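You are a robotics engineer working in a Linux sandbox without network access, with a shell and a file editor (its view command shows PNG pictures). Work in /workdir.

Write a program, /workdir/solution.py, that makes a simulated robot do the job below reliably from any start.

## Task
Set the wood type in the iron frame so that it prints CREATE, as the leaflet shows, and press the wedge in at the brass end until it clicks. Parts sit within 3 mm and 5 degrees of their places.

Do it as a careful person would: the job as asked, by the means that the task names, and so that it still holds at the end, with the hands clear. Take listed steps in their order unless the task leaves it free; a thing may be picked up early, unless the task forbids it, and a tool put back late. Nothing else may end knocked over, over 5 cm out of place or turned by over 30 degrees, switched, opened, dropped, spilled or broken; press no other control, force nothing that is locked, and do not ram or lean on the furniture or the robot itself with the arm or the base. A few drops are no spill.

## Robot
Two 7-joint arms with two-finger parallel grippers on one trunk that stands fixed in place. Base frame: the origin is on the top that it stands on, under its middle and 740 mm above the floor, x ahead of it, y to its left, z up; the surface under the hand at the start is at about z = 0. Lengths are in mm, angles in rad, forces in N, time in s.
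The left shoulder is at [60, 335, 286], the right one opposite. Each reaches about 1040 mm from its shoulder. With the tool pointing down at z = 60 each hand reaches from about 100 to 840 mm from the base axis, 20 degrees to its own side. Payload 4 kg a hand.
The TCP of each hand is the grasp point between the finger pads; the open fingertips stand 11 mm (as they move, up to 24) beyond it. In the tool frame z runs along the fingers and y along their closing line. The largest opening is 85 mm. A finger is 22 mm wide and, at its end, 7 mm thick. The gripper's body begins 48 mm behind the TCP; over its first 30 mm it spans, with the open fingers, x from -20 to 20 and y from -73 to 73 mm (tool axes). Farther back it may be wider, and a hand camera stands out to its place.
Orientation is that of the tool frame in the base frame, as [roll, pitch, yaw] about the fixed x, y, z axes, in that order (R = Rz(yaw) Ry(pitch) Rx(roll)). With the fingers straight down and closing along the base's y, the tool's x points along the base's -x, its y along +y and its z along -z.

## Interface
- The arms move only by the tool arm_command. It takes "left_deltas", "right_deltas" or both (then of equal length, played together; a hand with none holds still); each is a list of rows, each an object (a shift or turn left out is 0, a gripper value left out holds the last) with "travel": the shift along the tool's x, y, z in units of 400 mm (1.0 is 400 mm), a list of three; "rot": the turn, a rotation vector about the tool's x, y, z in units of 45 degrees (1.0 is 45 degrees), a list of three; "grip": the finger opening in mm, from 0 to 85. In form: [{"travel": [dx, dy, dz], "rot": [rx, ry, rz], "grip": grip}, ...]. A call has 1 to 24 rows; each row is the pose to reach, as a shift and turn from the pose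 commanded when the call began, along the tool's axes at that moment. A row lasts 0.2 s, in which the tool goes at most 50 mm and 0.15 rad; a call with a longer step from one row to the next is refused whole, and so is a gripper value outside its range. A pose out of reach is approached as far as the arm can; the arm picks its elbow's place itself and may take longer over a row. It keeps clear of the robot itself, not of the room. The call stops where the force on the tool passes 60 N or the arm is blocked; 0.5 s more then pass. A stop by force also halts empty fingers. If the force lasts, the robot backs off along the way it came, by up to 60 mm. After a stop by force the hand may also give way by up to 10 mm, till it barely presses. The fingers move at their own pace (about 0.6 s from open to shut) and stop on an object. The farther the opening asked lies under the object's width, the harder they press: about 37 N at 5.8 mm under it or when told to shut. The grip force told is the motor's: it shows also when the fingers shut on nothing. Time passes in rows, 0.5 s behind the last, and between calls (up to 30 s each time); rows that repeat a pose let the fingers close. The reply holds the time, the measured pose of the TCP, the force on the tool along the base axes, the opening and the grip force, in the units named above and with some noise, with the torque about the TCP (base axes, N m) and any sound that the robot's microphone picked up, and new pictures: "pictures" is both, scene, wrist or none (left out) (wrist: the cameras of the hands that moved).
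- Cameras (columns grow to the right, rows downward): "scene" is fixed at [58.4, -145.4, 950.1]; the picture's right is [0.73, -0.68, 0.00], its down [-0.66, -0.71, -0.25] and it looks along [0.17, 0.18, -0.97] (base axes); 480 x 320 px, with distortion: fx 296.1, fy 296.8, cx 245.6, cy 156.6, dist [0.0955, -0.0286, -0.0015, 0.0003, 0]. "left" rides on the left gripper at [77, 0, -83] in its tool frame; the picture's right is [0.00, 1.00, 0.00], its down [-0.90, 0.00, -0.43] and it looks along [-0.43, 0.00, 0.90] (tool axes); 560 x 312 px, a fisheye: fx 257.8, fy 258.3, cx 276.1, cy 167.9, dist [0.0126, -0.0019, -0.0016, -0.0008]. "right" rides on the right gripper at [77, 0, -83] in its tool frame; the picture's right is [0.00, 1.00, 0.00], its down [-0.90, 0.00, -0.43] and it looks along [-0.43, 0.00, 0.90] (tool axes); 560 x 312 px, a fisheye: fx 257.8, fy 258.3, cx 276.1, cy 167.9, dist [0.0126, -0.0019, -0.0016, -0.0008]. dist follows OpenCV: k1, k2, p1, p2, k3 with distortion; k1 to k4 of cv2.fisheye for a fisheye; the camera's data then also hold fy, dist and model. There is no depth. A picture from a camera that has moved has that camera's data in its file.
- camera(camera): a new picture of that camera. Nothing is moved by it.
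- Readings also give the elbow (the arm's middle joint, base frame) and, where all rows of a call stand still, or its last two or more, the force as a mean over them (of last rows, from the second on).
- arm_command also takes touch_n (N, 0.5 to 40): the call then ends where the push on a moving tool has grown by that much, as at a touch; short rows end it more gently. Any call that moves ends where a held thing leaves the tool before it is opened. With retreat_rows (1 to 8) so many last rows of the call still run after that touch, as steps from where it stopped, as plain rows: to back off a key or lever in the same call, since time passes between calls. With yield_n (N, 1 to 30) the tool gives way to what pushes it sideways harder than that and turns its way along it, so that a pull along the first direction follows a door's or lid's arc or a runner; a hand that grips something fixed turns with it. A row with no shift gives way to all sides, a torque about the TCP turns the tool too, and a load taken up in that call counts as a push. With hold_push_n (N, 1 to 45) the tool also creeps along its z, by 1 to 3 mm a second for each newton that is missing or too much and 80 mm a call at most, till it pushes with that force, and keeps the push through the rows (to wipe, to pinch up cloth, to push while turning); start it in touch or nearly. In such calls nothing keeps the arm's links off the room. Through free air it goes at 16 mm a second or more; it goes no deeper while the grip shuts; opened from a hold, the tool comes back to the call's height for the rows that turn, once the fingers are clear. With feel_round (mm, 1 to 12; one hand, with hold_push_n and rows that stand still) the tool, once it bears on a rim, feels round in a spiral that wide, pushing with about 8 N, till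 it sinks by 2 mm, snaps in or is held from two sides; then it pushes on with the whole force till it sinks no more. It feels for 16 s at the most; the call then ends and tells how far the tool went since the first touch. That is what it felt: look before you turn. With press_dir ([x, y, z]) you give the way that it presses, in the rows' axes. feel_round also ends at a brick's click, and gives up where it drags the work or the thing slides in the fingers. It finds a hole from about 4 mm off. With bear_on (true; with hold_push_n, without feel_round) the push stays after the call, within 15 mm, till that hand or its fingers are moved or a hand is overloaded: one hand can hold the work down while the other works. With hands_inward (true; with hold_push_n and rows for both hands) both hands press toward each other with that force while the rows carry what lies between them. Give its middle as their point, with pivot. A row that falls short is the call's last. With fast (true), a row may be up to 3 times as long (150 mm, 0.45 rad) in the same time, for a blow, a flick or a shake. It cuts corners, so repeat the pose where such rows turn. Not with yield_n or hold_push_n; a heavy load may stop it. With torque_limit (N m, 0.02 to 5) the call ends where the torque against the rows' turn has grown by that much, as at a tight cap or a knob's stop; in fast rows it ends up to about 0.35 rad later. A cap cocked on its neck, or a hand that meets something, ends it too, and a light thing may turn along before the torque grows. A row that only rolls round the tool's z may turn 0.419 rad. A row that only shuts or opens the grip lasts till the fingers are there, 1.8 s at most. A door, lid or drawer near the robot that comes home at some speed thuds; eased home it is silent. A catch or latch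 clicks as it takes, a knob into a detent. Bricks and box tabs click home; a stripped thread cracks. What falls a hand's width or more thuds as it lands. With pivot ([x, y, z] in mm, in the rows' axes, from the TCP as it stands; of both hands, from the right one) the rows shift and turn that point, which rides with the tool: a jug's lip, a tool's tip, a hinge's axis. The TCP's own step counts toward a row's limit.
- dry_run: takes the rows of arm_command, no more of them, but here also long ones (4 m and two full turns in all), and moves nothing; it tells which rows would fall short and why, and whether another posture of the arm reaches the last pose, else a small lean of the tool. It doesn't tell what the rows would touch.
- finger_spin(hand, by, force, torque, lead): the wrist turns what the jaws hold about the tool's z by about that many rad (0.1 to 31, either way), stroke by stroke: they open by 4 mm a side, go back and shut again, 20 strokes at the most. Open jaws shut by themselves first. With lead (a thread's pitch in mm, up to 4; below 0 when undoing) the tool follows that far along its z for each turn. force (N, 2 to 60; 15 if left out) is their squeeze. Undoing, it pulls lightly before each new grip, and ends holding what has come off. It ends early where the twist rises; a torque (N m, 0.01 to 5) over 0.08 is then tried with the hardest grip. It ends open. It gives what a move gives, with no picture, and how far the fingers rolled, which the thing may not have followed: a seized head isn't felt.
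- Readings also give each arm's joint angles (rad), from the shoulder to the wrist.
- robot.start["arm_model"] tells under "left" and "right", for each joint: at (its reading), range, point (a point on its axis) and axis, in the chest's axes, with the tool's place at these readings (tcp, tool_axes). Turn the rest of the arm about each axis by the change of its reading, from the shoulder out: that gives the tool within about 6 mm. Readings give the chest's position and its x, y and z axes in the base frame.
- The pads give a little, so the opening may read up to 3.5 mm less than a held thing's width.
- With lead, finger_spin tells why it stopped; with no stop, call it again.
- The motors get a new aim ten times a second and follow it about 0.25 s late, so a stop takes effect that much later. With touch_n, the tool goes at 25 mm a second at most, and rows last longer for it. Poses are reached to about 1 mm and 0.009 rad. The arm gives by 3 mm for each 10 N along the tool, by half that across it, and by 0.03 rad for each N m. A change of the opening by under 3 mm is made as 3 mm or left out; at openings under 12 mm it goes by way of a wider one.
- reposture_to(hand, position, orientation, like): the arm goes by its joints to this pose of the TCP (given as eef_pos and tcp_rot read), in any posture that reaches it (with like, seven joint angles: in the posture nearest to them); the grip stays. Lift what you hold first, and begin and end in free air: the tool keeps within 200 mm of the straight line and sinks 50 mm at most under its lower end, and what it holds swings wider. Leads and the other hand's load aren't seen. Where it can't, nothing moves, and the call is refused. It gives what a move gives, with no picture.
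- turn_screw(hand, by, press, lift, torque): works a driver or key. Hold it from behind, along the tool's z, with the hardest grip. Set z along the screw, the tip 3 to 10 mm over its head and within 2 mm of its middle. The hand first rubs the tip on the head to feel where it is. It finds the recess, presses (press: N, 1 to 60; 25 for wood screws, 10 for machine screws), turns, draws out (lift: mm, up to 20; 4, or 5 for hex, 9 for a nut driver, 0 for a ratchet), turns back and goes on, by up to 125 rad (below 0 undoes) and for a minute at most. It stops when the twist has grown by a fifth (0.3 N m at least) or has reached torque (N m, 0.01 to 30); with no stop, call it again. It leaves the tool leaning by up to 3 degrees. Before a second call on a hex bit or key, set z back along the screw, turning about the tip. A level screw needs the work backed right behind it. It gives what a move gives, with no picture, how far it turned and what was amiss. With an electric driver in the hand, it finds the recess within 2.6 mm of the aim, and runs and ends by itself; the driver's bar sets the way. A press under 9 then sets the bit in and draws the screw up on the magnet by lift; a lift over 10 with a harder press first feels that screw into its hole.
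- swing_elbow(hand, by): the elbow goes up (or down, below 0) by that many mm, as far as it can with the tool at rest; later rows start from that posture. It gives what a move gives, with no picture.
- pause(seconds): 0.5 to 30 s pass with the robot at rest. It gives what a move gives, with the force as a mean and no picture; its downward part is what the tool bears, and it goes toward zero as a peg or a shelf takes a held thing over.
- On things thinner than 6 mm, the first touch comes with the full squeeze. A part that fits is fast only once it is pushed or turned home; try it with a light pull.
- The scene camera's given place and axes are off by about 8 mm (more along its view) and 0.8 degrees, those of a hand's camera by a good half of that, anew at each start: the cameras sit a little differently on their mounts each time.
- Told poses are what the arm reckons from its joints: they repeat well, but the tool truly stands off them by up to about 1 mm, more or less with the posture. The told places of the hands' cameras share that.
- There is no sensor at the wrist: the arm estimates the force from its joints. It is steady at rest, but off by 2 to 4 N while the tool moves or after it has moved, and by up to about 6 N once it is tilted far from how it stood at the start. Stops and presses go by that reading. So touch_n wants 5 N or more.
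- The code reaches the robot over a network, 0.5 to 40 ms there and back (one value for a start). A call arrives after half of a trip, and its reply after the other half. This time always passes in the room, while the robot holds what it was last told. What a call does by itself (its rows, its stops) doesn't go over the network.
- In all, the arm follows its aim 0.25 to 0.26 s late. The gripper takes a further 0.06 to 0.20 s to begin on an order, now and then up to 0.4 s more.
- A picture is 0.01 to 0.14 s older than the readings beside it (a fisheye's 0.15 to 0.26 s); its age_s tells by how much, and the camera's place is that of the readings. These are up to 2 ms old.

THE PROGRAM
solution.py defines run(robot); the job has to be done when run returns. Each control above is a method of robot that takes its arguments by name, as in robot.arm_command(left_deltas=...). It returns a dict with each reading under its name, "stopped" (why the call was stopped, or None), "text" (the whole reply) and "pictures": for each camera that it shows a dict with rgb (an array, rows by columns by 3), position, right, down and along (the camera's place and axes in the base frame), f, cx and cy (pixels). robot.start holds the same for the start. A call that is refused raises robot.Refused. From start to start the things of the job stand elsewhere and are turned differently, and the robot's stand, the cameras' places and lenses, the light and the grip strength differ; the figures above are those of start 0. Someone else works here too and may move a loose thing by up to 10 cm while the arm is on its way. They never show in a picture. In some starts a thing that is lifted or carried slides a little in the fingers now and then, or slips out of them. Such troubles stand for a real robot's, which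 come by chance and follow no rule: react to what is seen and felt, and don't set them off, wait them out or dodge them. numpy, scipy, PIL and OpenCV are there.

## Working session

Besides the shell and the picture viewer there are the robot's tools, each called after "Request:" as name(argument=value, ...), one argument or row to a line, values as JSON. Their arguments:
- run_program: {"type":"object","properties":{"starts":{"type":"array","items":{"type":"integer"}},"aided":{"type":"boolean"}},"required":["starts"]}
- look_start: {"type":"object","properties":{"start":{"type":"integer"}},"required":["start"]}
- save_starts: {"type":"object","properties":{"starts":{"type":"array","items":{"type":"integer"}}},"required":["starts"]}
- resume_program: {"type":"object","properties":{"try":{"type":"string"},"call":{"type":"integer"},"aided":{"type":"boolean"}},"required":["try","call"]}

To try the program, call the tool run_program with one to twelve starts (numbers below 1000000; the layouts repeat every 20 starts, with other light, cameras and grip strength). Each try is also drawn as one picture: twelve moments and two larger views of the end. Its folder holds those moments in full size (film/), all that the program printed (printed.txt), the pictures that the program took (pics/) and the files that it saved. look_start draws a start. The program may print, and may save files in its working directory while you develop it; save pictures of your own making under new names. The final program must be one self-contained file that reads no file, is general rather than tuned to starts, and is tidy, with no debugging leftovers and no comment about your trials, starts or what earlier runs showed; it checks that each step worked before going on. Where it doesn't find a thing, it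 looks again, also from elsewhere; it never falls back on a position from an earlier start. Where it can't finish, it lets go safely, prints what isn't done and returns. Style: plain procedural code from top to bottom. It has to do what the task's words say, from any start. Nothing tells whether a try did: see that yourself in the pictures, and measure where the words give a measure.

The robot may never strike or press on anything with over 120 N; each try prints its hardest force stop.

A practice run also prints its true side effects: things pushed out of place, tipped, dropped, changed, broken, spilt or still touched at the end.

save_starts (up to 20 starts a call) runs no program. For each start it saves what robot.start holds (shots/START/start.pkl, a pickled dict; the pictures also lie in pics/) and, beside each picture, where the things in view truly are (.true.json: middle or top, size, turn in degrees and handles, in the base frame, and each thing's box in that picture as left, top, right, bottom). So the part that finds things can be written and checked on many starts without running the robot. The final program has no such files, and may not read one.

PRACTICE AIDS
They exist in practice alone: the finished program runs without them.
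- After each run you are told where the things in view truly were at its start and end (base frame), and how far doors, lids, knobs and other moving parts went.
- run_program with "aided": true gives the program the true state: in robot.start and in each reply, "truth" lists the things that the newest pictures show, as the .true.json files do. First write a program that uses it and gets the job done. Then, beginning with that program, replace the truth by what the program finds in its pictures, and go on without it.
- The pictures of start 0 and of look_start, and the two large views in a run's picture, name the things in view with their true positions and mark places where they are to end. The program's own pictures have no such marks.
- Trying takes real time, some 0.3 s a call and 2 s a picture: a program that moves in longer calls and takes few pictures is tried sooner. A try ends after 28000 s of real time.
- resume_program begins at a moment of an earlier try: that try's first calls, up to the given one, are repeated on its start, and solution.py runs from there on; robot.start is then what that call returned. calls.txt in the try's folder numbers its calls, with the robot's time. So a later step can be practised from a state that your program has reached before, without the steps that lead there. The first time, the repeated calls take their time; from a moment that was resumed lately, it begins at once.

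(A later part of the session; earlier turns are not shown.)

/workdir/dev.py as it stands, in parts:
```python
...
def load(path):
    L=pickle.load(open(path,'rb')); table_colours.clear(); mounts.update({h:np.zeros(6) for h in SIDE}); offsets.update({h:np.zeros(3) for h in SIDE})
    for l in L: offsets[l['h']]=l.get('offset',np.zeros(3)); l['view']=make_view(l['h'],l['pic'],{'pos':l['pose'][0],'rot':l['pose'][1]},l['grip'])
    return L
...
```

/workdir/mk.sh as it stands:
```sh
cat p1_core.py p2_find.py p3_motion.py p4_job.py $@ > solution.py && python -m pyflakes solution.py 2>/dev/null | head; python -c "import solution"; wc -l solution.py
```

```bash
cd /workdir && for f in runs/0[12]*/printed.txt runs/03*/printed.txt; do grep -h -A1 "> *#.*press_wedge\|>.*press_wedge" $f | grep -v "^--" | cut -c1-130 | sed "s#^#$(echo $f | cut -d/ -f2) #"; done | grep -v "press_wedge True" | tail -n 120
```

```text
011_start5     >#430 press_wedge l None snap [371.8, -9.7, 52.2] [-3.7, 1.8, 25.0] 25
013_start5     >#1438 press_wedge r None  [370.2, -10.9, 52.9] [-3.0, -2.3, 25.7] 25
013_start5     >#1439 press_wedge r None  [370.3, -10.8, 52.8] [-5.1, -4.5, 36.3] 36
013_start5     >#1440 press_wedge r None  [370.5, -10.8, 52.7] [-6.9, -5.4, 46.2] 45
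013_start5   press_wedge False
013_start5     >#1450 press_wedge r None  [371.5, -11.1, 52.6] [-3.4, -5.4, 25.8] 25
013_start5     >#1451 press_wedge r None  [371.6, -11.0, 52.6] [-5.2, -7.5, 36.1] 36
013_start5     >#1452 press_wedge r None  [371.8, -10.9, 52.5] [-6.8, -8.3, 44.2] 45
013_start5   press_wedge False
013_start5     >#1737 press_wedge r None snap [369.6, -10.1, 53.0] [-2.8, -3.3, 24.4] 25
014_start0     >#511 press_wedge l None snap [156.3, 6.3, 52.8] [-3.0, 4.4, 24.3] 25
014_start12     >#704 press_wedge r None snap [129.8, 19.5, 53.3] [-4.5, -4.9, 25.0] 25
014_start3     >#1065 press_wedge l None  [265.8, 94.9, 52.8] [-2.0, 5.0, 25.7] 25
014_start3     >#1066 press_wedge l None snap [265.8, 94.9, 52.8] [-3.1, 6.6, 36.8] 36
014_start5     >#647 press_wedge r None snap [371.5, -9.8, 52.8] [-2.9, -3.5, 24.7] 25
015_start0     >#373 press_wedge r None snap [158.0, 6.6, 52.7] [-1.3, -4.5, 25.4] 25
015_start0     SHORT #374 rise right [157.8   7.8  70.   -0.3  -0. ] [156.7   7.1  60.2  -0.3   0. ] [ 1.1  0.5 -0.3  2.1  0.2  0.6  1.3] [15
015_start1     >#428 press_wedge r None snap [391.5, 87.0, 52.7] [-6.2, -6.0, 26.2] 25
015_start1     SHORT #429 rise right [390.9  85.2  70.   -2.9  -0. ] [390.4  84.4  56.4  -2.9  -0. ] [ 1.1  0.8  0.3  1.5 -0.3  0.9 -0.5] [20
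015_start16     >#477 press_wedge r None snap [351.6, 16.5, 52.7] [-1.4, -6.3, 26.0] 25
015_start16     SHORT #478 rise right [352.8  18.2  70.   -0.7  -0. ] [351.6  18.9  58.1  -0.7  -0. ] [ 0.8  0.6 -0.1  1.8  0.1  0.7  1.5] [23
015_start2     >#456 press_wedge r None snap [199.3, -119.2, 52.6] [-2.0, 0.5, 23.5] 25
015_start2     SHORT #457 rise right [ 197.9 -119.    70.    -1.1    0. ] [ 197.8 -119.3   61.6   -1.1    0. ] [ 1.   0.3  0.1  2.4 -0.   0.4
015_start4     >#418 press_wedge r None snap [347.7, 97.7, 52.6] [-5.0, -6.7, 24.1] 25
015_start4     SHORT #419 rise right [348.8  97.7  70.   -2.5   0. ] [348.7  97.4  56.4  -2.5   0. ] [ 1.2  0.8  0.4  1.6 -0.4  0.9 -0. ] [16
015_start6     >#386 press_wedge r None snap [289.6, -20.8, 52.8] [-3.2, -3.1, 24.4] 25
015_start6     SHORT #387 rise right [290.7 -21.1  70.   -1.6   0. ] [290.6 -21.1  59.7  -1.6   0. ] [ 0.8  0.5 -0.1  2.   0.1  0.6  0.5] [20
015_start7     >#448 press_wedge r None snap [289.6, 140.6, 52.7] [-2.4, -5.6, 24.5] 25
015_start7     SHORT #449 rise right [291.4 140.5  70.   -0.4  -0. ] [290.6 138.6  55.8  -0.4  -0. ] [ 0.9  0.8 -0.4  1.5  0.3  0.9  1.4] [24
015_start8     >#555 press_wedge r None snap [213.8, -15.0, 53.0] [-2.1, -7.0, 24.6] 25
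015_start8     SHORT #556 rise right [214.7 -14.3  70.   -2.1   0. ] [214.6 -13.9  60.1  -2.1   0. ] [ 1.4  0.5  0.3  2.1 -0.3  0.6  0.2] [10
016_start5     >#1285 press_wedge r None snap [370.4, -11.6, 53.0] [-3.7, -5.0, 26.2] 25
016_start5     SHORT #1286 rise right [370.4 -10.7  70.   -0.7   0. ] [369.7 -10.8  59.8  -0.7  -0. ] [ 0.6  0.6 -0.3  1.8  0.3  0.7  1.4] [2
016_start9     >#1253 press_wedge r None snap [278.9, 10.7, 52.8] [-4.0, -10.5, 24.4] 25
016_start9     SHORT #1254 rise right [278.3  11.8  70.   -3.1  -0. ] [278.   11.3  59.1  -3.1  -0. ] [ 1.3  0.6  0.4  2.  -0.4  0.7 -0.6] [1
017_start10     >#1099 press_wedge r None snap [406.0, 44.9, 53.0] [-5.7, -5.8, 24.7] 25
017_start10     SHORT #1100 rise right [405.9  45.8  70.   -2.9  -0. ] [404.3  45.   56.3  -2.9   0. ] [ 1.1  0.7  0.4  1.6 -0.4  0.9 -0.3] [2
017_start3     >#1431 press_wedge l None snap [266.8, 94.8, 52.9] [-2.1, 4.7, 23.5] 25
017_start3     SHORT #1432 rise left [266.9  94.7  70.    1.8   0. ] [266.6  94.9  61.1   1.8  -0. ] [ 0.9  0.4  0.1  2.2 -0.1  0.5  0.5] [16
018_start5     >#287 press_wedge r None snap [372.4, -10.0, 52.8] [-1.3, -4.2, 24.7] 25
018_start5     SHORT #288 rise right [372.4  -9.1  70.   -0.7  -0. ] [371.7  -9.6  58.6  -0.7  -0. ] [ 0.6  0.6 -0.3  1.8  0.3  0.7  1.4] [26
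019_start9     >#483 press_wedge r None snap [340.6, 10.0, 52.8] [-5.1, -6.4, 25.0] 25
019_start9     SHORT #484 rise right [340.2  11.1  70.   -3.1  -0. ] [340.   10.8  57.8  -3.1   0. ] [ 1.2  0.6  0.4  1.9 -0.4  0.7 -0.5] [16
020_start12     >#937 press_wedge r None snap [92.8, -28.9, 53.3] [-1.4, -4.5, 24.1] 25
020_start12     SHORT #938 rise right [ 91.2 -29.6  70.   -2.8  -0. ] [ 91.4 -29.4  62.1  -2.8  -0. ] [ 1.8  0.4  0.4  2.3 -0.3  0.5 -0.8] [30
020_start13     >#775 press_wedge l None snap [328.7, 64.9, 53.1] [-0.1, 6.7, 24.1] 25
020_start13     SHORT #776 rise left [328.7  64.9  70.    0.8  -0. ] [328.1  65.1  59.6   0.8  -0. ] [ 0.6  0.5 -0.3  2.   0.3  0.6  1.4] [240
020_start15     >#1005 press_wedge l None snap [204.0, 62.0, 52.9] [-2.9, 0.5, 24.7] 25
020_start15     SHORT #1006 rise left [204.   61.9  70.   -0.4  -0. ] [204.1  62.3  61.5  -0.4   0. ] [ 0.7  0.5 -0.5  2.3  0.5  0.5  2. ] [21
020_start18     >#1043 press_wedge r None snap [237.3, 77.9, 53.5] [-3.8, -6.8, 25.3] 25
020_start18     SHORT #1044 rise right [236.8  76.5  70.    0.2  -0. ] [236.7  75.7  59.3   0.2   0. ] [ 0.9  0.6 -0.4  1.8  0.3  0.7  1.9] [2
020_start19     >#1457 press_wedge r None snap [186.4, -66.4, 52.9] [-0.6, -4.4, 23.1] 25
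020_start19     SHORT #1458 rise right [186.2 -67.5  70.   -1.9   0. ] [186.8 -68.1  61.6  -1.9   0. ] [ 1.1  0.4  0.   2.3 -0.   0.5  0.1] [1
022_start11     >#277 press_wedge r None snap [293.6, -48.4, 52.8] [-2.9, -5.3, 24.6] 25
022_start11     SHORT #278 rise right [293.8 -47.   70.   -0.9   0. ] [293.4 -46.8  58.5  -0.9   0. ] [ 0.7  0.5 -0.3  2.1  0.2  0.6  1.2] [22
023_start0     >#1063 press_wedge l None snap [156.3, 6.0, 52.7] [-3.7, 3.8, 23.8] 25
023_start0     SHORT #1064 rise left [156.3   5.9  70.    2.8   0. ] [156.4   6.5  60.9   2.8  -0. ] [ 1.5  0.5  0.3  2.2 -0.2  0.5 -0.7] [82
023_start1     >#1054 press_wedge r None snap [392.0, 86.6, 52.9] [-7.8, -7.2, 25.6] 25
023_start1     SHORT #1055 rise right [391.5  84.8  70.   -2.9  -0. ] [391.2  84.2  54.8  -2.9   0. ] [ 1.1  0.8  0.4  1.5 -0.3  0.9 -0.4] [1
023_start14     >#694 press_wedge r None snap [219.2, 85.3, 52.1] [0.3, -5.3, 24.8] 25
023_start14     SHORT #695 rise right [221.   85.5  70.   -0.9  -0. ] [221.3  84.6  58.2  -0.9  -0. ] [ 1.   0.6 -0.3  1.8  0.3  0.7  0.8] [20
023_start17     >#757 press_wedge r None snap [193.3, -43.3, 53.0] [0.8, -3.8, 24.5] 25
023_start17     SHORT #758 rise right [193.9 -43.3  70.    0.5  -0. ] [193.8 -43.5  60.8   0.5   0. ] [ 0.8  0.4 -0.4  2.2  0.3  0.5  2.2] [18
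023_start2     >#861 press_wedge r None snap [259.2, -81.5, 52.6] [-2.9, -2.1, 24.9] 25
023_start2     SHORT #862 rise right [258.  -81.1  70.   -1.2   0. ] [257.3 -81.6  60.6  -1.2   0. ] [ 0.6  0.5 -0.4  2.2  0.3  0.5  0.7] [21
023_start4     >#775 press_wedge r None snap [348.4, 98.4, 52.5] [-2.8, -3.9, 24.9] 25
023_start4     SHORT #776 rise right [349.5  98.5  70.   -2.5   0. ] [348.7  97.3  56.7  -2.5   0. ] [ 1.2  0.8  0.4  1.6 -0.4  0.9 -0. ] [15
023_start6     >#859 press_wedge r None snap [289.8, -20.5, 52.8] [-3.0, -3.4, 25.4] 25
023_start6     SHORT #860 rise right [291.3 -20.8  70.   -1.6   0. ] [290.9 -21.   59.8  -1.6   0. ] [ 0.9  0.5  0.   2.  -0.   0.6  0.6] [18
023_start7     >#911 press_wedge r None snap [290.0, 141.3, 52.8] [-3.0, -5.0, 26.6] 25
023_start7     SHORT #912 rise right [291.9 141.2  70.   -0.4  -0. ] [291.1 140.   55.9  -0.4   0. ] [ 1.   0.8 -0.3  1.5  0.2  0.9  1.5] [23
026_start4317     >#574 press_wedge l None snap [192.6, -43.2, 52.7] [-2.7, 6.1, 25.3] 25
026_start4317     SHORT #575 rise left [192.8 -43.2  70.    0.5  -0. ] [193.5 -42.9  59.1   0.5  -0. ] [ 1.   0.6 -0.4  2.   0.3  0.7  1.1] [195
030_start4317     >#638 press_wedge r None snap [93.7, -18.2, 53.0] [-3.0, -2.9, 25.2] 25
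030_start4317     SHORT #639 rise right [ 95.  -18.6  70.   -2.9   0. ] [ 95.7 -19.   62.1  -2.8   0. ] [ 1.5  0.4  0.1  2.2 -0.1  0.5 -1.1] [70
034_start7706     >#109 press_wedge r None  [291.5, -18.1, 54.1] [-2.0, -1.5, 27.0] 25
034_start7706     >#110 press_wedge r None  [291.6, -16.9, 53.6] [-2.2, -2.0, 35.6] 36
034_start7706     >#111 press_wedge r None  [291.6, -16.2, 53.2] [-3.7, -3.9, 44.8] 45
034_start7706     SHORT #112 rise right [291.7 -16.4  70.   -1.6   0. ] [291.1 -21.4  49.6  -1.6   0. ] [ 0.7  0.6 -0.3  2.   0.3  0.6  0.4] [23
034_start7706     >#123 press_wedge r None  [291.0, -17.4, 53.7] [-4.3, -2.6, 25.6] 25
034_start7706     >#124 press_wedge r None  [291.0, -16.5, 53.2] [-6.5, -3.4, 34.9] 36
034_start7706     >#125 press_wedge r None  [291.1, -16.2, 52.9] [-8.0, -5.9, 44.3] 45
034_start7706     SHORT #126 rise right [291.2 -16.4  70.   -1.6   0. ] [291.1 -21.6  50.3  -1.6  -0. ] [ 0.7  0.6 -0.3  2.   0.3  0.6  0.3] [23
034_start7706     >#142 press_wedge l None snap [293.0, -22.8, 52.7] [-0.5, 3.3, 26.0] 25
034_start7706     SHORT #143 rise left [293.2 -22.8  70.    1.5  -0. ] [291.2 -22.9  58.9   1.5   0. ] [ 0.7  0.6 -0.3  1.9  0.3  0.7  0.3] [238
```

```bash
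cd /workdir && cat > nopress.py <<'E'

_press = press_wedge
COUNT = [0]
def press_wedge(robot):
    COUNT[0] += 1
    return COUNT[0] > 3 and _press(robot)
E
sh mk.sh shim.py nopress.py
```

```text
1408 solution.py
```

Request:
resume_program(
  try="031_start7706",
  call=355,
  aided=true,
)

```text
start 7706: the program ran to its end; ended at 955 s after 343 calls; force stops 0; side effects: none; picture: runs/035_start7706/film.png
truly, at the start (base frame, mm): iron type frame middle [292.0, 65.0, 9.0], turned 88.0 degrees; letter c block middle [268.0, -176.0, 17.0], turned -82.0 degrees; letter r block middle [360.0, 275.0, 17.0], turned -95.0 degrees; letter e block middle [273.0, 337.0, 17.0], turned 5.0 degrees; letter a block middle [281.0, 266.0, 17.0], turned -81.0 degrees; letter t block middle [346.0, -176.0, 17.0], turned 84.0 degrees; letter e block middle [272.0, -248.0, 17.0], turned -100.0 degrees; flower block middle [354.0, 346.0, 17.0], turned -70.0 degrees; red wedge middle [350.0, -248.0, 16.0], turned -80.0 degrees; word stamp leaflet middle [584.0, 39.0, 133.0], turned -90.0 degrees; wedge tray middle [330.0, -244.0, 6.0], turned -88.0 degrees; letter tray middle [334.0, 343.0, 6.0], turned -85.0 degrees; letter n block middle [272.0, -318.0, 17.0], turned -79.0 degrees; letter k block middle [272.0, 407.0, 17.0], turned -92.0 degrees
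truly, at the end (base frame, mm): iron type frame middle [293.0, 65.0, 9.0], turned 89.0 degrees; letter c block middle [294.0, 144.0, 20.0], turned 89.0 degrees; letter r block middle [294.0, 119.0, 20.0], turned 89.0 degrees; letter e block middle [292.0, 21.0, 20.0], turned 89.0 degrees; letter a block middle [293.0, 70.0, 20.0], turned 89.0 degrees; letter t block middle [293.0, 44.0, 20.0], turned 89.0 degrees; letter e block middle [294.0, 95.0, 20.0], turned 89.0 degrees; flower block middle [292.0, 0.0, 20.0], turned -91.0 degrees; red wedge middle [291.0, -18.0, 19.0], turned -91.0 degrees; letter k block middle [272.0, 407.0, 17.0], turned -92.0 degrees; letter tray middle [334.0, 343.0, 6.0], turned -85.0 degrees; pink t-shirt middle [315.0, 607.0, 22.0], its own corners (two of the hem, then the upper outer ends) [[338.0, 557.0, 3.0], [309.0, 611.0, 2.0], [377.0, 640.0, 1.0], [200.0, 563.0, 2.0]], the middle of its top edge [280.0, 652.0, 2.0], 22% lying open; letter n block middle [272.0, -318.0, 17.0], turned -79.0 degrees
ne wedge(377.2 4.0 7.0 63° up[-1.0, 0.0, 0.0] m0.78) face[0.4 0.9 0. ]
     truth red wedge [377.0, 5.0, 7.0] -117.0 tilt 90
    dry: r row 13, 14, 15, 16, 17 (row 13: joint 6, 7 at its end (1 is at the shoulder); short by 1.0 mm and 1.169 rad; a
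    dry: r row 13, 14, 15, 16, 17 (row 13: joint 6, 7 at its end (1 is at the shoulder); short by 2.0 mm and 1.152 rad; a
    dry: r row 13, 14, 15, 16, 17 (row 13: joint 7 at its end (1 is at the shoulder); short by 4.0 mm and 1.204 rad; anot
    swing reposture right None [ 0.7  0.4 -0.2  1.2  0.1  1.5  2.2] [-0.3  0.2  0.   1.3 -0.   1.6  1.6] 3.2
    swing park right True [-0.3  0.2  0.   1.3 -0.   1.6  1.6]
  plan_moving left [378.    5.7   9.3   1.1   0.7] -> [369.2   8.6  14.7   1.   -0.6] gap 47
     fit pick wedge [0.  0.4] 0.4° m0.93
  pick [377.7   5.9   9.3   1.1   0.7]
  find_parts stray(288.3 -25.6 10.5 0°) wedge(368.7 8.7 10.5 0°)
     fit check_line frame [-0.6 -0.3] 0.2° m0.84
  line C-0 R-0 E-0 A+0 T+0 E-1 f-1
  find_parts wedge(370.1 6.3 10.5 0°)
  advance True
STEP #274 wedge pic 38 setbacks 0
    swing reposture left None [ 0.9  0.3  0.2  1.3 -0.1  1.5 -0.6] [-0.3  0.2  0.1  1.3 -0.   1.6  1.6] 6.9
    swing park left True [-0.3  0.2  0.1  1.3 -0.   1.6  1.6]
    swing r [317.1, -234.2, 604.8] -> [240.9, -170.1, 630.1] [-0.4  0.   0.1]
  examine wedge(369.0 7.9 10.5 60° m0.81)
     truth red wedge [368.0, 8.0, 11.0] -120.0 tilt 0
  plan_setting right [365.8   2.3   8.   -2.1   0. ] -> [291.9 -23.9  16.   -1.6  -0. ] gap 47
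     fit pick wedge [ 0.3 -0.2] 0.4° m0.85
  pick [366.1   2.4   8.   -2.1   0. ]
     fit seat wedge [-1.5 -1.4] 0.0° m0.49
     fit seat frame [ 0.4 -0.4] -0.2° m0.97
  seat True
    swing r [78.0, -84.9, 627.0] -> [120.9, -116.0, 643.0] [0.3 0.1 0.7]
     fit check_line frame [0.  0.4] 0.0° m0.80
  line C-0 R-0 E-1 A-0 T-1 E-1 f-1 w+0
  advance True
    >#332 press_wedge r None snap [291.8, -21.5, 52.5] [-3.2, -6.4, 25.0] 25
    SHORT #333 rise right [291.8 -22.4  70.   -1.6   0. ] [290.9 -22.7  59.8  -1.6  -0. ] [ 0.9  0.5 -0.1  2.   0.   0.6  0.6] [196.0, -173.1, 652.0]
  press_wedge True
     fit check_line frame [ 0.2 -0.1] 0.0° m0.80
  line C-0 R-0 E-1 A-0 T-1 E-1 f-1 w+0
    swing reposture right None [ 1.1  0.4  0.6  1.3 -0.2  1.5 -0.9] [-0.3  0.2  0.   1.3 -0.   1.6  1.6] 7.8
    swing park right True [-0.3  0.2  0.   1.3 -0.   1.6  1.6]
CREATE is set and the wedge has clicked.
pictures 46 cpu 33 widest elbow {'left': 426.3, 'right': 358.1}
..........
```

```bash
cd /workdir && sh mk.sh && cp solution.py bak/final_v3.py && diff bak/final_v2.py solution.py; cat > t53.py <<'E'
# montage of the pictures around each setback: python t53.py runs/A runs/B ...
import sys,glob,json,numpy as np
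from PIL import Image, ImageDraw
rows=[]
for d in sys.argv[1:]:
    F=sorted(glob.glob(d+'/pics/*_left.png')+glob.glob(d+'/pics/*_right.png'),key=lambda p:int(p.split('/')[-1].split('_')[0]))[2:]
    Z=[json.load(open(f[:-3]+'json'))['position'][2] for f in F]
    for i in range(19,len(F)):
        if 245<Z[i]<266 or Z[i]>285:
            ims=[]
            for k in range(i-3,i+5):
                if k>=len(F): ims.append(ims[0]*0); continue
                im=Image.open(F[k]).convert('RGB').crop((110,0,450,280)).resize((238,196))
                ImageDraw.Draw(im).text((2,2),'%s #%d z%d'%(d[-4:],k,Z[k]),fill='yellow',stroke_width=1,stroke_fill='black'); ims.append(np.array(im))
            rows.append(np.hstack(ims))
    print(d,len(F),[i for i in range(19,len(F)) if Z[i]>245])
Image.fromarray(np.vstack(rows)).save('tmp/a.png')
E
python t53.py runs/031_start7701 runs/031_start7704 runs/031_start7708
```

```text
1329 solution.py
1293c1293
<             if len(scene['line']) == len(LINE) and scene['setbacks'] % 2:
---
>             if len(scene['line']) == len(LINE) and scene['setbacks'] % 3 == 2:
runs/031_start7701 54 [28]
runs/031_start7704 54 [34]
runs/031_start7708 61 [25, 32]
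```

View /workdir/tmp/a.png

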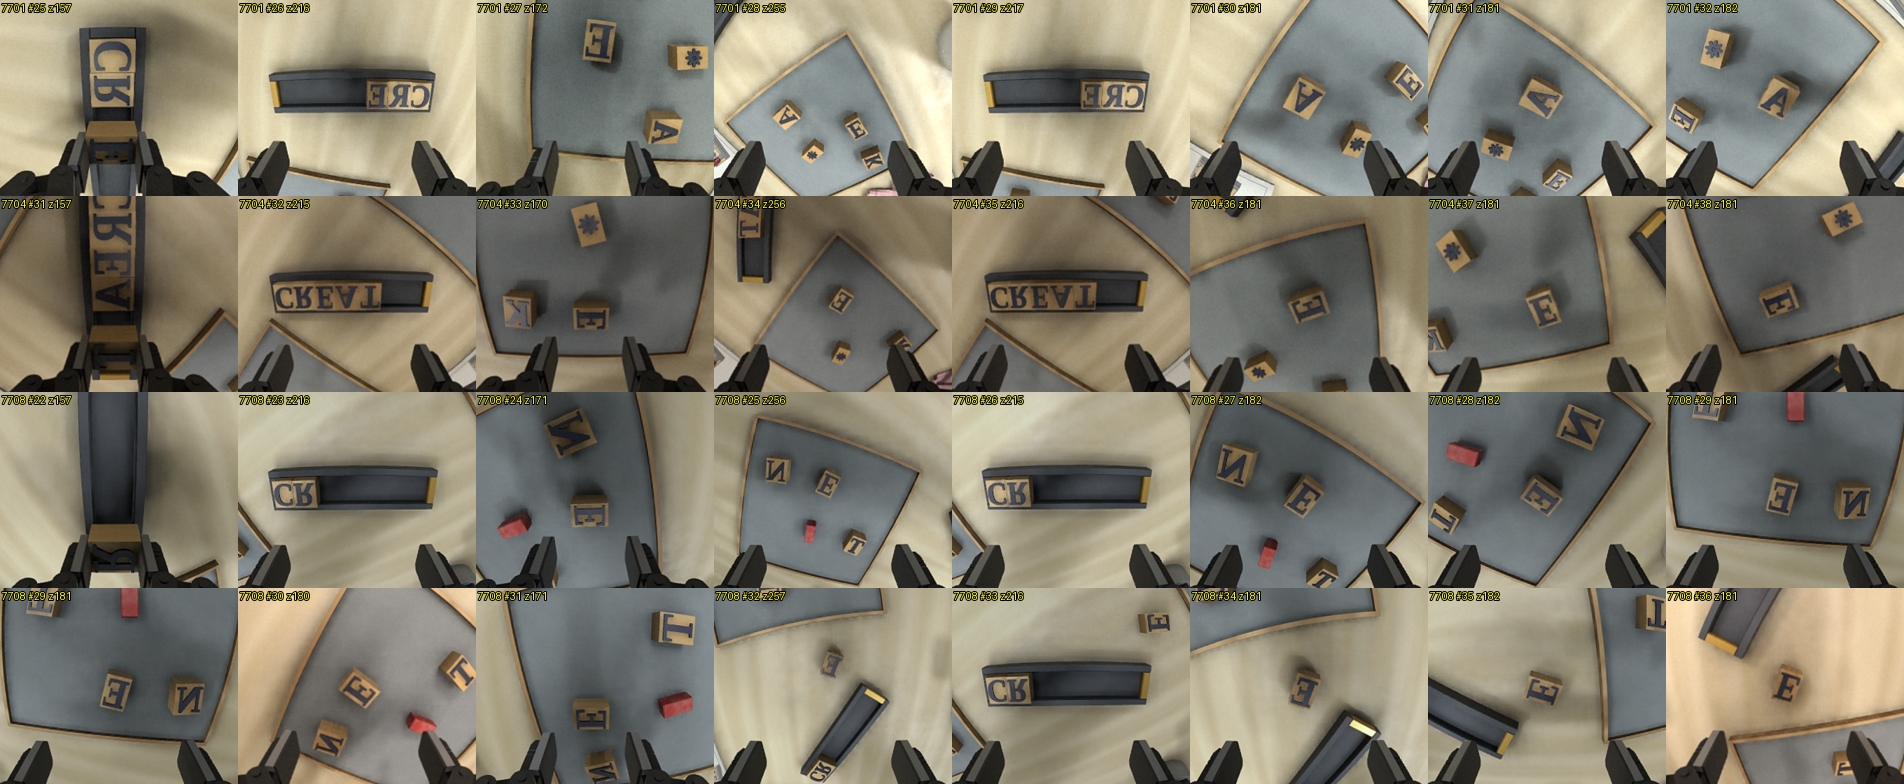

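Request:
run_program(
  starts=[9150,9151,9152,9153,9154,9155,9156,9157,9158,9159],
)

```text
start 9150: the program ran to its end; ended at 721 s after 525 calls; force stops 0; side effects: none; picture: runs/036_start9150/film.png
truly, at the start (base frame, mm): iron type frame middle [321.0, 20.0, 9.0], turned -166.0 degrees; letter c block middle [269.0, -121.0, 17.0], turned -82.0 degrees; letter r block middle [355.0, 241.0, 17.0], turned -101.0 degrees; letter e block middle [274.0, 312.0, 17.0], turned -1.0 degrees; letter a block middle [275.0, 240.0, 17.0], turned -87.0 degrees; letter t block middle [347.0, -119.0, 17.0], turned 84.0 degrees; letter e block middle [274.0, -192.0, 17.0], turned -100.0 degrees; flower block middle [356.0, 313.0, 17.0], turned -76.0 degrees; red wedge middle [352.0, -191.0, 16.0], turned -80.0 degrees; wedge tray middle [332.0, -188.0, 6.0], turned -88.0 degrees; word stamp leaflet middle [611.0, 35.0, 133.0], turned -89.0 degrees; letter tray middle [336.0, 312.0, 6.0], turned -91.0 degrees; letter n block middle [275.0, -262.0, 17.0], turned -79.0 degrees; letter k block middle [281.0, 382.0, 17.0], turned -98.0 degrees; pink t-shirt middle [315.0, 607.0, 22.0], its own corners (two of the hem, then the upper outer ends) [[338.0, 557.0, 3.0], [309.0, 611.0, 2.0], [377.0, 640.0, 1.0], [200.0, 563.0, 2.0]], the middle of its top edge [280.0, 652.0, 2.0], 22% lying open
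truly, at the end (base frame, mm): iron type frame middle [321.0, 20.0, 9.0], turned -166.0 degrees; letter c block middle [245.0, 0.0, 20.0], turned -166.0 degrees; letter r block middle [269.0, 7.0, 20.0], turned -166.0 degrees; letter e block middle [364.0, 31.0, 20.0], turned -166.0 degrees; letter a block middle [316.0, 19.0, 20.0], turned -166.0 degrees; letter t block middle [341.0, 25.0, 20.0], turned -166.0 degrees; letter e block middle [293.0, 12.0, 20.0], turned -166.0 degrees; flower block middle [384.0, 36.0, 20.0], turned -166.0 degrees; red wedge middle [402.0, 40.0, 19.0], turned 15.0 degrees; letter k block middle [281.0, 382.0, 17.0], turned -98.0 degrees; pink t-shirt middle [315.0, 607.0, 22.0], its own corners (two of the hem, then the upper outer ends) [[338.0, 557.0, 3.0], [309.0, 611.0, 2.0], [377.0, 640.0, 1.0], [200.0, 563.0, 2.0]], the middle of its top edge [280.0, 652.0, 2.0], 22% lying open; letter tray middle [336.0, 312.0, 6.0], turned -91.0 degrees
CREATE is set and the wedge has clicked.

start 9151: the program ran to its end; ended at 470 s after 376 calls; force stops 0; side effects: none; picture: runs/036_start9151/film.png
truly, at the start (base frame, mm): iron type frame middle [237.0, 19.0, 9.0], turned 130.0 degrees; letter c block middle [244.0, -162.0, 17.0], turned -85.0 degrees; letter r block middle [304.0, 216.0, 17.0], turned -107.0 degrees; letter e block middle [232.0, 296.0, 17.0], turned -7.0 degrees; letter a block middle [225.0, 224.0, 17.0], turned -93.0 degrees; letter t block middle [322.0, -165.0, 17.0], turned 81.0 degrees; letter e block middle [246.0, -234.0, 17.0], turned -103.0 degrees; flower block middle [313.0, 288.0, 17.0], turned -82.0 degrees; red wedge middle [324.0, -237.0, 16.0], turned -83.0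 degrees; word stamp leaflet middle [566.0, 6.0, 133.0], turned -89.0 degrees; wedge tray middle [304.0, -233.0, 6.0], turned -91.0 degrees; letter tray middle [293.0, 288.0, 6.0], turned -97.0 degrees; letter n block middle [243.0, -304.0, 17.0], turned -82.0 degrees; letter k block middle [247.0, 365.0, 17.0], turned -104.0 degrees
truly, at the end (base frame, mm): iron type frame middle [237.0, 19.0, 9.0], turned 130.0 degrees; letter c block middle [187.0, 79.0, 20.0], turned 130.0 degrees; letter r block middle [203.0, 60.0, 20.0], turned 130.0 degrees; letter e block middle [266.0, -15.0, 20.0], turned 130.0 degrees; letter a block middle [234.0, 22.0, 20.0], turned 130.0 degrees; letter t block middle [251.0, 3.0, 20.0], turned 130.0 degrees; letter e block middle [218.0, 41.0, 20.0], turned 130.0 degrees; flower block middle [279.0, -31.0, 20.0], turned -50.0 degrees; red wedge middle [291.0, -45.0, 19.0], turned -49.0 degrees; pink t-shirt middle [265.0, 557.0, 22.0], its own corners (two of the hem, then the upper outer ends) [[288.0, 507.0, 3.0], [259.0, 561.0, 2.0], [327.0, 590.0, 1.0], [150.0, 513.0, 2.0]], the middle of its top edge [230.0, 602.0, 2.0], 22% lying open; letter k block middle [247.0, 365.0, 17.0], turned -104.0 degrees
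CREATE is set and the wedge has clicked.

start 9152: the program ran to its end; ended at 681 s after 526 calls; force stops 0; side effects: none; picture: runs/036_start9152/film.png
truly, at the start (base frame, mm): iron type frame middle [211.0, 48.0, 9.0], turned 19.0 degrees; letter c block middle [232.0, -152.0, 17.0], turned -79.0 degrees; letter r block middle [308.0, 184.0, 17.0], turned -104.0 degrees; letter e block middle [231.0, 260.0, 17.0], turned -4.0 degrees; letter a block middle [228.0, 188.0, 17.0], turned -90.0 degrees; letter t block middle [310.0, -148.0, 17.0], turned 87.0 degrees; letter e block middle [240.0, -224.0, 17.0], turned -97.0 degrees; flower block middle [313.0, 256.0, 17.0], turned -79.0 degrees; red wedge middle [318.0, -219.0, 16.0], turned -77.0 degrees; word stamp leaflet middle [561.0, -13.0, 133.0], turned -90.0 degrees; wedge tray middle [298.0, -217.0, 6.0], turned -85.0 degrees; letter n block middle [244.0, -294.0, 17.0], turned -76.0 degrees; letter tray middle [293.0, 255.0, 6.0], turned -94.0 degrees; letter k block middle [242.0, 329.0, 17.0], turned -101.0 degrees
truly, at the end (base frame, mm): iron type frame middle [205.0, -29.0, 9.0], turned 16.0 degrees; letter c block middle [280.0, -9.0, 20.0], turned 16.0 degrees; letter r block middle [256.0, -15.0, 20.0], turned 16.0 degrees; letter e block middle [162.0, -42.0, 20.0], turned 15.0 degrees; letter a block middle [210.0, -28.0, 20.0], turned 16.0 degrees; letter t block middle [185.0, -35.0, 20.0], turned 16.0 degrees; letter e block middle [233.0, -22.0, 20.0], turned 16.0 degrees; flower block middle [142.0, -47.0, 20.0], turned 15.0 degrees; red wedge middle [125.0, -52.0, 19.0], turned -164.0 degrees; pink t-shirt middle [265.0, 557.0, 22.0], its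 own corners (two of the hem, then the upper outer ends) [[288.0, 507.0, 3.0], [259.0, 561.0, 2.0], [327.0, 590.0, 1.0], [150.0, 513.0, 2.0]], the middle of its top edge [230.0, 602.0, 2.0], 22% lying open
CREATE is set and the wedge has clicked.

start 9153: the program ran to its end; ended at 601 s after 449 calls; force stops 0; side effects: none; picture: runs/036_start9153/film.png
truly, at the start (base frame, mm): iron type frame middle [265.0, 5.0, 9.0], turned -137.0 degrees; letter c block middle [229.0, -161.0, 17.0], turned -83.0 degrees; letter r block middle [314.0, 217.0, 17.0], turned -94.0 degrees; letter e block middle [226.0, 279.0, 17.0], turned 6.0 degrees; letter a block middle [235.0, 208.0, 17.0], turned -80.0 degrees; letter t block middle [307.0, -161.0, 17.0], turned 83.0 degrees; letter e block middle [232.0, -233.0, 17.0], turned -101.0 degrees; flower block middle [307.0, 289.0, 17.0], turned -69.0 degrees; red wedge middle [310.0, -233.0, 16.0], turned -81.0 degrees; word stamp leaflet middle [543.0, 46.0, 133.0], turned -88.0 degrees; letter tray middle [287.0, 285.0, 6.0], turned -84.0 degrees; wedge tray middle [290.0, -230.0, 6.0], turned -89.0 degrees; letter k block middle [225.0, 349.0, 17.0], turned -91.0 degrees; letter n block middle [231.0, -303.0, 17.0], turned -80.0 degrees
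truly, at the end (base frame, mm): iron type frame middle [265.0, 5.0, 9.0], turned -137.0 degrees; letter c block middle [208.0, -48.0, 20.0], turned -137.0 degrees; letter r block middle [226.0, -32.0, 20.0], turned -137.0 degrees; letter e block middle [297.0, 35.0, 20.0], turned -137.0 degrees; letter a block middle [262.0, 1.0, 20.0], turned -137.0 degrees; letter t block middle [280.0, 19.0, 20.0], turned -137.0 degrees; letter e block middle [244.0, -15.0, 20.0], turned -137.0 degrees; flower block middle [313.0, 50.0, 20.0], turned 43.0 degrees; red wedge middle [326.0, 62.0, 19.0], turned -137.0 degrees; pink t-shirt middle [265.0, 557.0, 22.0], its own corners (two of the hem, then the upper outer ends) [[288.0, 507.0, 3.0], [259.0, 561.0, 2.0], [327.0, 590.0, 1.0], [150.0, 513.0, 2.0]], the middle of its top edge [230.0, 602.0, 2.0], 22% lying open
CREATE is set and the wedge has clicked.

start 9154: the program ran to its end; ended at 484 s after 379 calls; force stops 0; side effects: none; picture: runs/036_start9154/film.png
truly, at the start (base frame, mm): iron type frame middle [279.0, 19.0, 9.0], turned -49.0 degrees; letter c block middle [240.0, -162.0, 17.0], turned -82.0 degrees; letter r block middle [294.0, 223.0, 17.0], turned -104.0 degrees; letter e block middle [217.0, 299.0, 17.0], turned -4.0 degrees; letter a block middle [214.0, 227.0, 17.0], turned -90.0 degrees; letter t block middle [318.0, -161.0, 17.0], turned 84.0 degrees; letter e block middle [245.0, -234.0, 17.0], turned -100.0 degrees; flower block middle [299.0, 295.0, 17.0], turned -79.0 degrees; red wedge middle [323.0, -233.0, 16.0], turned -80.0 degrees; word stamp leaflet middle [555.0, 42.0, 133.0], turned -87.0 degrees; wedge tray middle [303.0, -230.0, 6.0], turned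 -88.0 degrees; letter n block middle [245.0, -304.0, 17.0], turned -79.0 degrees; letter tray middle [279.0, 294.0, 6.0], turned -94.0 degrees; letter k block middle [228.0, 368.0, 17.0], turned -101.0 degrees
truly, at the end (base frame, mm): iron type frame middle [279.0, 19.0, 9.0], turned -49.0 degrees; letter c block middle [331.0, -40.0, 20.0], turned -49.0 degrees; letter r block middle [314.0, -21.0, 20.0], turned -49.0 degrees; letter e block middle [250.0, 52.0, 20.0], turned -49.0 degrees; letter a block middle [283.0, 16.0, 20.0], turned -49.0 degrees; letter t block middle [266.0, 35.0, 20.0], turned -49.0 degrees; letter e block middle [299.0, -3.0, 20.0], turned -49.0 degrees; flower block middle [237.0, 68.0, 20.0], turned 131.0 degrees; red wedge middle [225.0, 82.0, 19.0], turned -49.0 degrees; pink t-shirt middle [265.0, 557.0, 22.0], its own corners (two of the hem, then the upper outer ends) [[288.0, 507.0, 3.0], [259.0, 561.0, 2.0], [327.0, 590.0, 1.0], [150.0, 513.0, 2.0]], the middle of its top edge [230.0, 602.0, 2.0], 22% lying open
CREATE is set and the wedge has clicked.

start 9155: the program ran to its end; ended at 764 s after 578 calls; force stops 0; side effects: none; picture: runs/036_start9155/film.png
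truly, at the start (base frame, mm): iron type frame middle [285.0, 29.0, 9.0], turned -22.0 degrees; letter c block middle [214.0, -152.0, 17.0], turned -83.0 degrees; letter r block middle [292.0, 188.0, 17.0], turned -110.0 degrees; letter e block middle [223.0, 271.0, 17.0], turned -10.0 degrees; letter a block middle [213.0, 200.0, 17.0], turned -96.0 degrees; letter t block middle [292.0, -153.0, 17.0], turned 83.0 degrees; letter e block middle [216.0, -224.0, 17.0], turned -101.0 degrees; flower block middle [304.0, 259.0, 17.0], turned -85.0 degrees; red wedge middle [294.0, -225.0, 16.0], turned -81.0 degrees; word stamp leaflet middle [565.0, 24.0, 133.0], turned -89.0 degrees; wedge tray middle [274.0, -221.0, 6.0], turned -89.0 degrees; letter tray middle [284.0, 261.0, 6.0], turned -100.0 degrees; letter n block middle [215.0, -294.0, 17.0], turned -80.0 degrees; letter k block middle [241.0, 339.0, 17.0], turned -107.0 degrees
truly, at the end (base frame, mm): iron type frame middle [285.0, 29.0, 9.0], turned -22.0 degrees; letter c block middle [358.0, 0.0, 20.0], turned -22.0 degrees; letter r block middle [335.0, 9.0, 20.0], turned -22.0 degrees; letter e block middle [244.0, 46.0, 20.0], turned -22.0 degrees; letter a block middle [290.0, 27.0, 20.0], turned -22.0 degrees; letter t block middle [266.0, 37.0, 20.0], turned -22.0 degrees; letter e block middle [312.0, 18.0, 20.0], turned -22.0 degrees; flower block middle [225.0, 54.0, 20.0], turned 158.0 degrees; red wedge middle [208.0, 61.0, 19.0], turned -22.0 degrees; pink t-shirt middle [265.0, 557.0, 22.0], its own corners (two of the hem, then the upper outer ends) [[288.0, 507.0, 3.0], [259.0, 561.0, 2.0], [327.0, 590.0, 1.0], [150.0, 513.0, 2.0]], the middle of its top edge [230.0, 602.0, 2.0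], 22% lying open
CREATE is set and the wedge has clicked.

start 9156: the program ran to its end; ended at 648 s after 488 calls; force stops 0; side effects: none; picture: runs/036_start9156/film.png
truly, at the start (base frame, mm): iron type frame middle [287.0, 76.0, 9.0], turned 138.0 degrees; letter c block middle [291.0, -153.0, 17.0], turned -94.0 degrees; letter r block middle [351.0, 235.0, 17.0], turned -99.0 degrees; letter e block middle [268.0, 303.0, 17.0], turned 1.0 degrees; letter a block middle [272.0, 231.0, 17.0], turned -85.0 degrees; letter t block middle [368.0, -169.0, 17.0], turned 72.0 degrees; letter e block middle [280.0, -225.0, 17.0], turned -112.0 degrees; flower block middle [350.0, 307.0, 17.0], turned -74.0 degrees; red wedge middle [357.0, -240.0, 16.0], turned -92.0 degrees; word stamp leaflet middle [613.0, 79.0, 133.0], turned -90.0 degrees; letter tray middle [330.0, 305.0, 6.0], turned -89.0 degrees; wedge tray middle [338.0, -233.0, 6.0], turned -100.0 degrees; letter k block middle [273.0, 373.0, 17.0], turned -96.0 degrees; letter n block middle [266.0, -293.0, 17.0], turned -91.0 degrees
truly, at the end (base frame, mm): iron type frame middle [287.0, 76.0, 9.0], turned 138.0 degrees; letter c block middle [229.0, 129.0, 20.0], turned 138.0 degrees; letter r block middle [248.0, 112.0, 20.0], turned 138.0 degrees; letter e block middle [266.0, 96.0, 20.0], turned 138.0 degrees; letter a block middle [284.0, 80.0, 20.0], turned 138.0 degrees; letter t block middle [303.0, 62.0, 20.0], turned 138.0 degrees; letter e block middle [320.0, 47.0, 20.0], turned 138.0 degrees; flower block middle [336.0, 33.0, 20.0], turned -42.0 degrees; red wedge middle [349.0, 21.0, 19.0], turned -42.0 degrees; letter k block middle [273.0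, 373.0, 17.0], turned -96.0 degrees; pink t-shirt middle [315.0, 607.0, 22.0], its own corners (two of the hem, then the upper outer ends) [[338.0, 556.0, 3.0], [309.0, 611.0, 2.0], [377.0, 639.0, 1.0], [200.0, 563.0, 2.0]], the middle of its top edge [280.0, 652.0, 2.0], 22% lying open; letter tray middle [330.0, 305.0, 6.0], turned -89.0 degrees
CREATE is set and the wedge has clicked.

start 9157: the program ran to its end; ended at 479 s after 373 calls; force stops 0; side effects: none; picture: runs/036_start9157/film.png
truly, at the start (base frame, mm): iron type frame middle [270.0, -3.0, 9.0], turned 28.0 degrees; letter c block middle [242.0, -188.0, 17.0], turned -82.0 degrees; letter r block middle [318.0, 148.0, 17.0], turned -99.0 degrees; letter e block middle [235.0, 217.0, 17.0], turned 1.0 degrees; letter a block middle [238.0, 145.0, 17.0], turned -85.0 degrees; letter t block middle [320.0, -187.0, 17.0], turned 84.0 degrees; letter e block middle [246.0, -260.0, 17.0], turned -100.0 degrees; flower block middle [317.0, 220.0, 17.0], turned -74.0 degrees; red wedge middle [324.0, -259.0, 16.0], turned -80.0 degrees; word stamp leaflet middle [551.0, -1.0, 133.0], turned -91.0 degrees; wedge tray middle [304.0, -256.0, 6.0], turned -88.0 degrees; letter tray middle [297.0, 217.0, 6.0], turned -89.0 degrees; letter n block middle [246.0, -330.0, 17.0], turned -79.0 degrees; letter k block middle [240.0, 287.0, 17.0], turned -96.0 degrees
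truly, at the end (base frame, mm): iron type frame middle [270.0, -3.0, 9.0], turned 28.0 degrees; letter c block middle [339.0, 34.0, 20.0], turned 28.0 degrees; letter r block middle [317.0, 22.0, 20.0], turned 28.0 degrees; letter e block middle [231.0, -23.0, 20.0], turned 28.0 degrees; letter a block middle [274.0, 0.0, 20.0], turned 28.0 degrees; letter t block middle [252.0, -12.0, 20.0], turned 28.0 degrees; letter e block middle [296.0, 11.0, 20.0], turned 28.0 degrees; flower block middle [212.0, -33.0, 20.0], turned -152.0 degrees; red wedge middle [197.0, -41.0, 19.0], turned -153.0 degrees; pink t-shirt middle [265.0, 557.0, 22.0], its own corners (two of the hem, then the upper outer ends) [[288.0, 507.0, 3.0], [259.0, 561.0, 2.0], [327.0, 590.0, 1.0], [150.0, 513.0, 2.0]], the middle of its top edge [230.0, 602.0, 2.0], 22% lying open
CREATE is set and the wedge has clicked.

start 9158: the program ran to its end; ended at 448 s after 364 calls; force stops 0; side effects: none; picture: runs/036_start9158/film.png
truly, at the start (base frame, mm): iron type frame middle [322.0, 91.0, 9.0], turned 11.0 degrees; letter c block middle [297.0, -142.0, 17.0], turned -86.0 degrees; letter r block middle [340.0, 230.0, 17.0], turned -102.0 degrees; letter e block middle [260.0, 302.0, 17.0], turned -2.0 degrees; letter a block middle [260.0, 230.0, 17.0], turned -88.0 degrees; letter t block middle [375.0, -147.0, 17.0], turned 80.0 degrees; letter e block middle [296.0, -214.0, 17.0], turned -104.0 degrees; flower block middle [342.0, 302.0, 17.0], turned -77.0 degrees; red wedge middle [374.0, -219.0, 16.0], turned -84.0 degrees; word stamp leaflet middle [613.0, 10.0, 133.0], turned -89.0 degrees; wedge tray middle [354.0, -214.0, 6.0], turned -92.0 degrees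; letter tray middle [322.0, 300.0, 6.0], turned -92.0 degrees; letter n block middle [292.0, -284.0, 17.0], turned -83.0 degrees; letter k block middle [268.0, 372.0, 17.0], turned -99.0 degrees
truly, at the end (base frame, mm): iron type frame middle [323.0, 91.0, 9.0], turned 11.0 degrees; letter c block middle [399.0, 106.0, 20.0], turned 11.0 degrees; letter r block middle [375.0, 101.0, 20.0], turned 11.0 degrees; letter e block middle [279.0, 83.0, 20.0], turned 11.0 degrees; letter a block middle [327.0, 92.0, 20.0], turned 11.0 degrees; letter t block middle [302.0, 87.0, 20.0], turned 11.0 degrees; letter e block middle [351.0, 97.0, 20.0], turned 11.0 degrees; flower block middle [258.0, 79.0, 20.0], turned 11.0 degrees; red wedge middle [241.0, 76.0, 19.0], turned -169.0 degrees; letter k block middle [268.0, 372.0, 17.0], turned -99.0 degrees; pink t-shirt middle [315.0, 607.0, 22.0], its own corners (two of the hem, then the upper outer ends) [[338.0, 556.0, 3.0], [309.0, 611.0, 2.0], [377.0, 639.0, 1.0], [200.0, 563.0, 2.0]], the middle of its top edge [280.0, 652.0, 2.0], 22% lying open; letter tray middle [322.0, 300.0, 6.0], turned -92.0 degrees
CREATE is set and the wedge has clicked.

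start 9159: the program ran to its end; ended at 596 s after 443 calls; force stops 0; side effects: none; picture: runs/036_start9159/film.png
truly, at the start (base frame, mm): iron type frame middle [216.0, 15.0, 9.0], turned 69.0 degrees; letter c block middle [241.0, -174.0, 17.0], turned -93.0 degrees; letter r block middle [300.0, 230.0, 17.0], turned -105.0 degrees; letter e block middle [224.0, 306.0, 17.0], turned -5.0 degrees; letter a block middle [221.0, 234.0, 17.0], turned -91.0 degrees; letter t block middle [318.0, -188.0, 17.0], turned 73.0 degrees; letter e block middle [232.0, -245.0, 17.0], turned -111.0 degrees; flower block middle [306.0, 301.0, 17.0], turned -80.0 degrees; red wedge middle [308.0, -260.0, 16.0], turned -91.0 degrees; word stamp leaflet middle [556.0, 4.0, 133.0], turned -89.0 degrees; wedge tray middle [289.0, -253.0, 6.0], turned -99.0 degrees; letter n block middle [219.0, -314.0, 17.0], turned -90.0 degrees; letter tray middle [286.0, 301.0, 6.0], turned -95.0 degrees; letter k block middle [236.0, 375.0, 17.0], turned -102.0 degrees
truly, at the end (base frame, mm): iron type frame middle [216.0, 15.0, 9.0], turned 69.0 degrees; letter c block middle [245.0, 88.0, 20.0], turned 69.0 degrees; letter r block middle [236.0, 65.0, 20.0], turned 69.0 degrees; letter e block middle [200.0, -26.0, 20.0], turned 69.0 degrees; letter a block middle [218.0, 20.0, 20.0], turned 69.0 degrees; letter t block middle [208.0, -4.0, 20.0], turned 69.0 degrees; letter e block middle [227.0, 42.0, 20.0], turned 69.0 degrees; flower block middle [193.0, -46.0, 20.0], turned -111.0 degrees; red wedge middle [186.0, -62.0, 19.0], turned -111.0 degrees; pink t-shirt middle [265.0, 557.0, 22.0], its own corners (two of the hem, then the upper outer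 ends) [[288.0, 507.0, 3.0], [259.0, 561.0, 2.0], [327.0, 590.0, 1.0], [150.0, 513.0, 2.0]], the middle of its top edge [230.0, 602.0, 2.0], 22% lying open; letter k block middle [236.0, 375.0, 17.0], turned -102.0 degrees
CREATE is set and the wedge has clicked.
```

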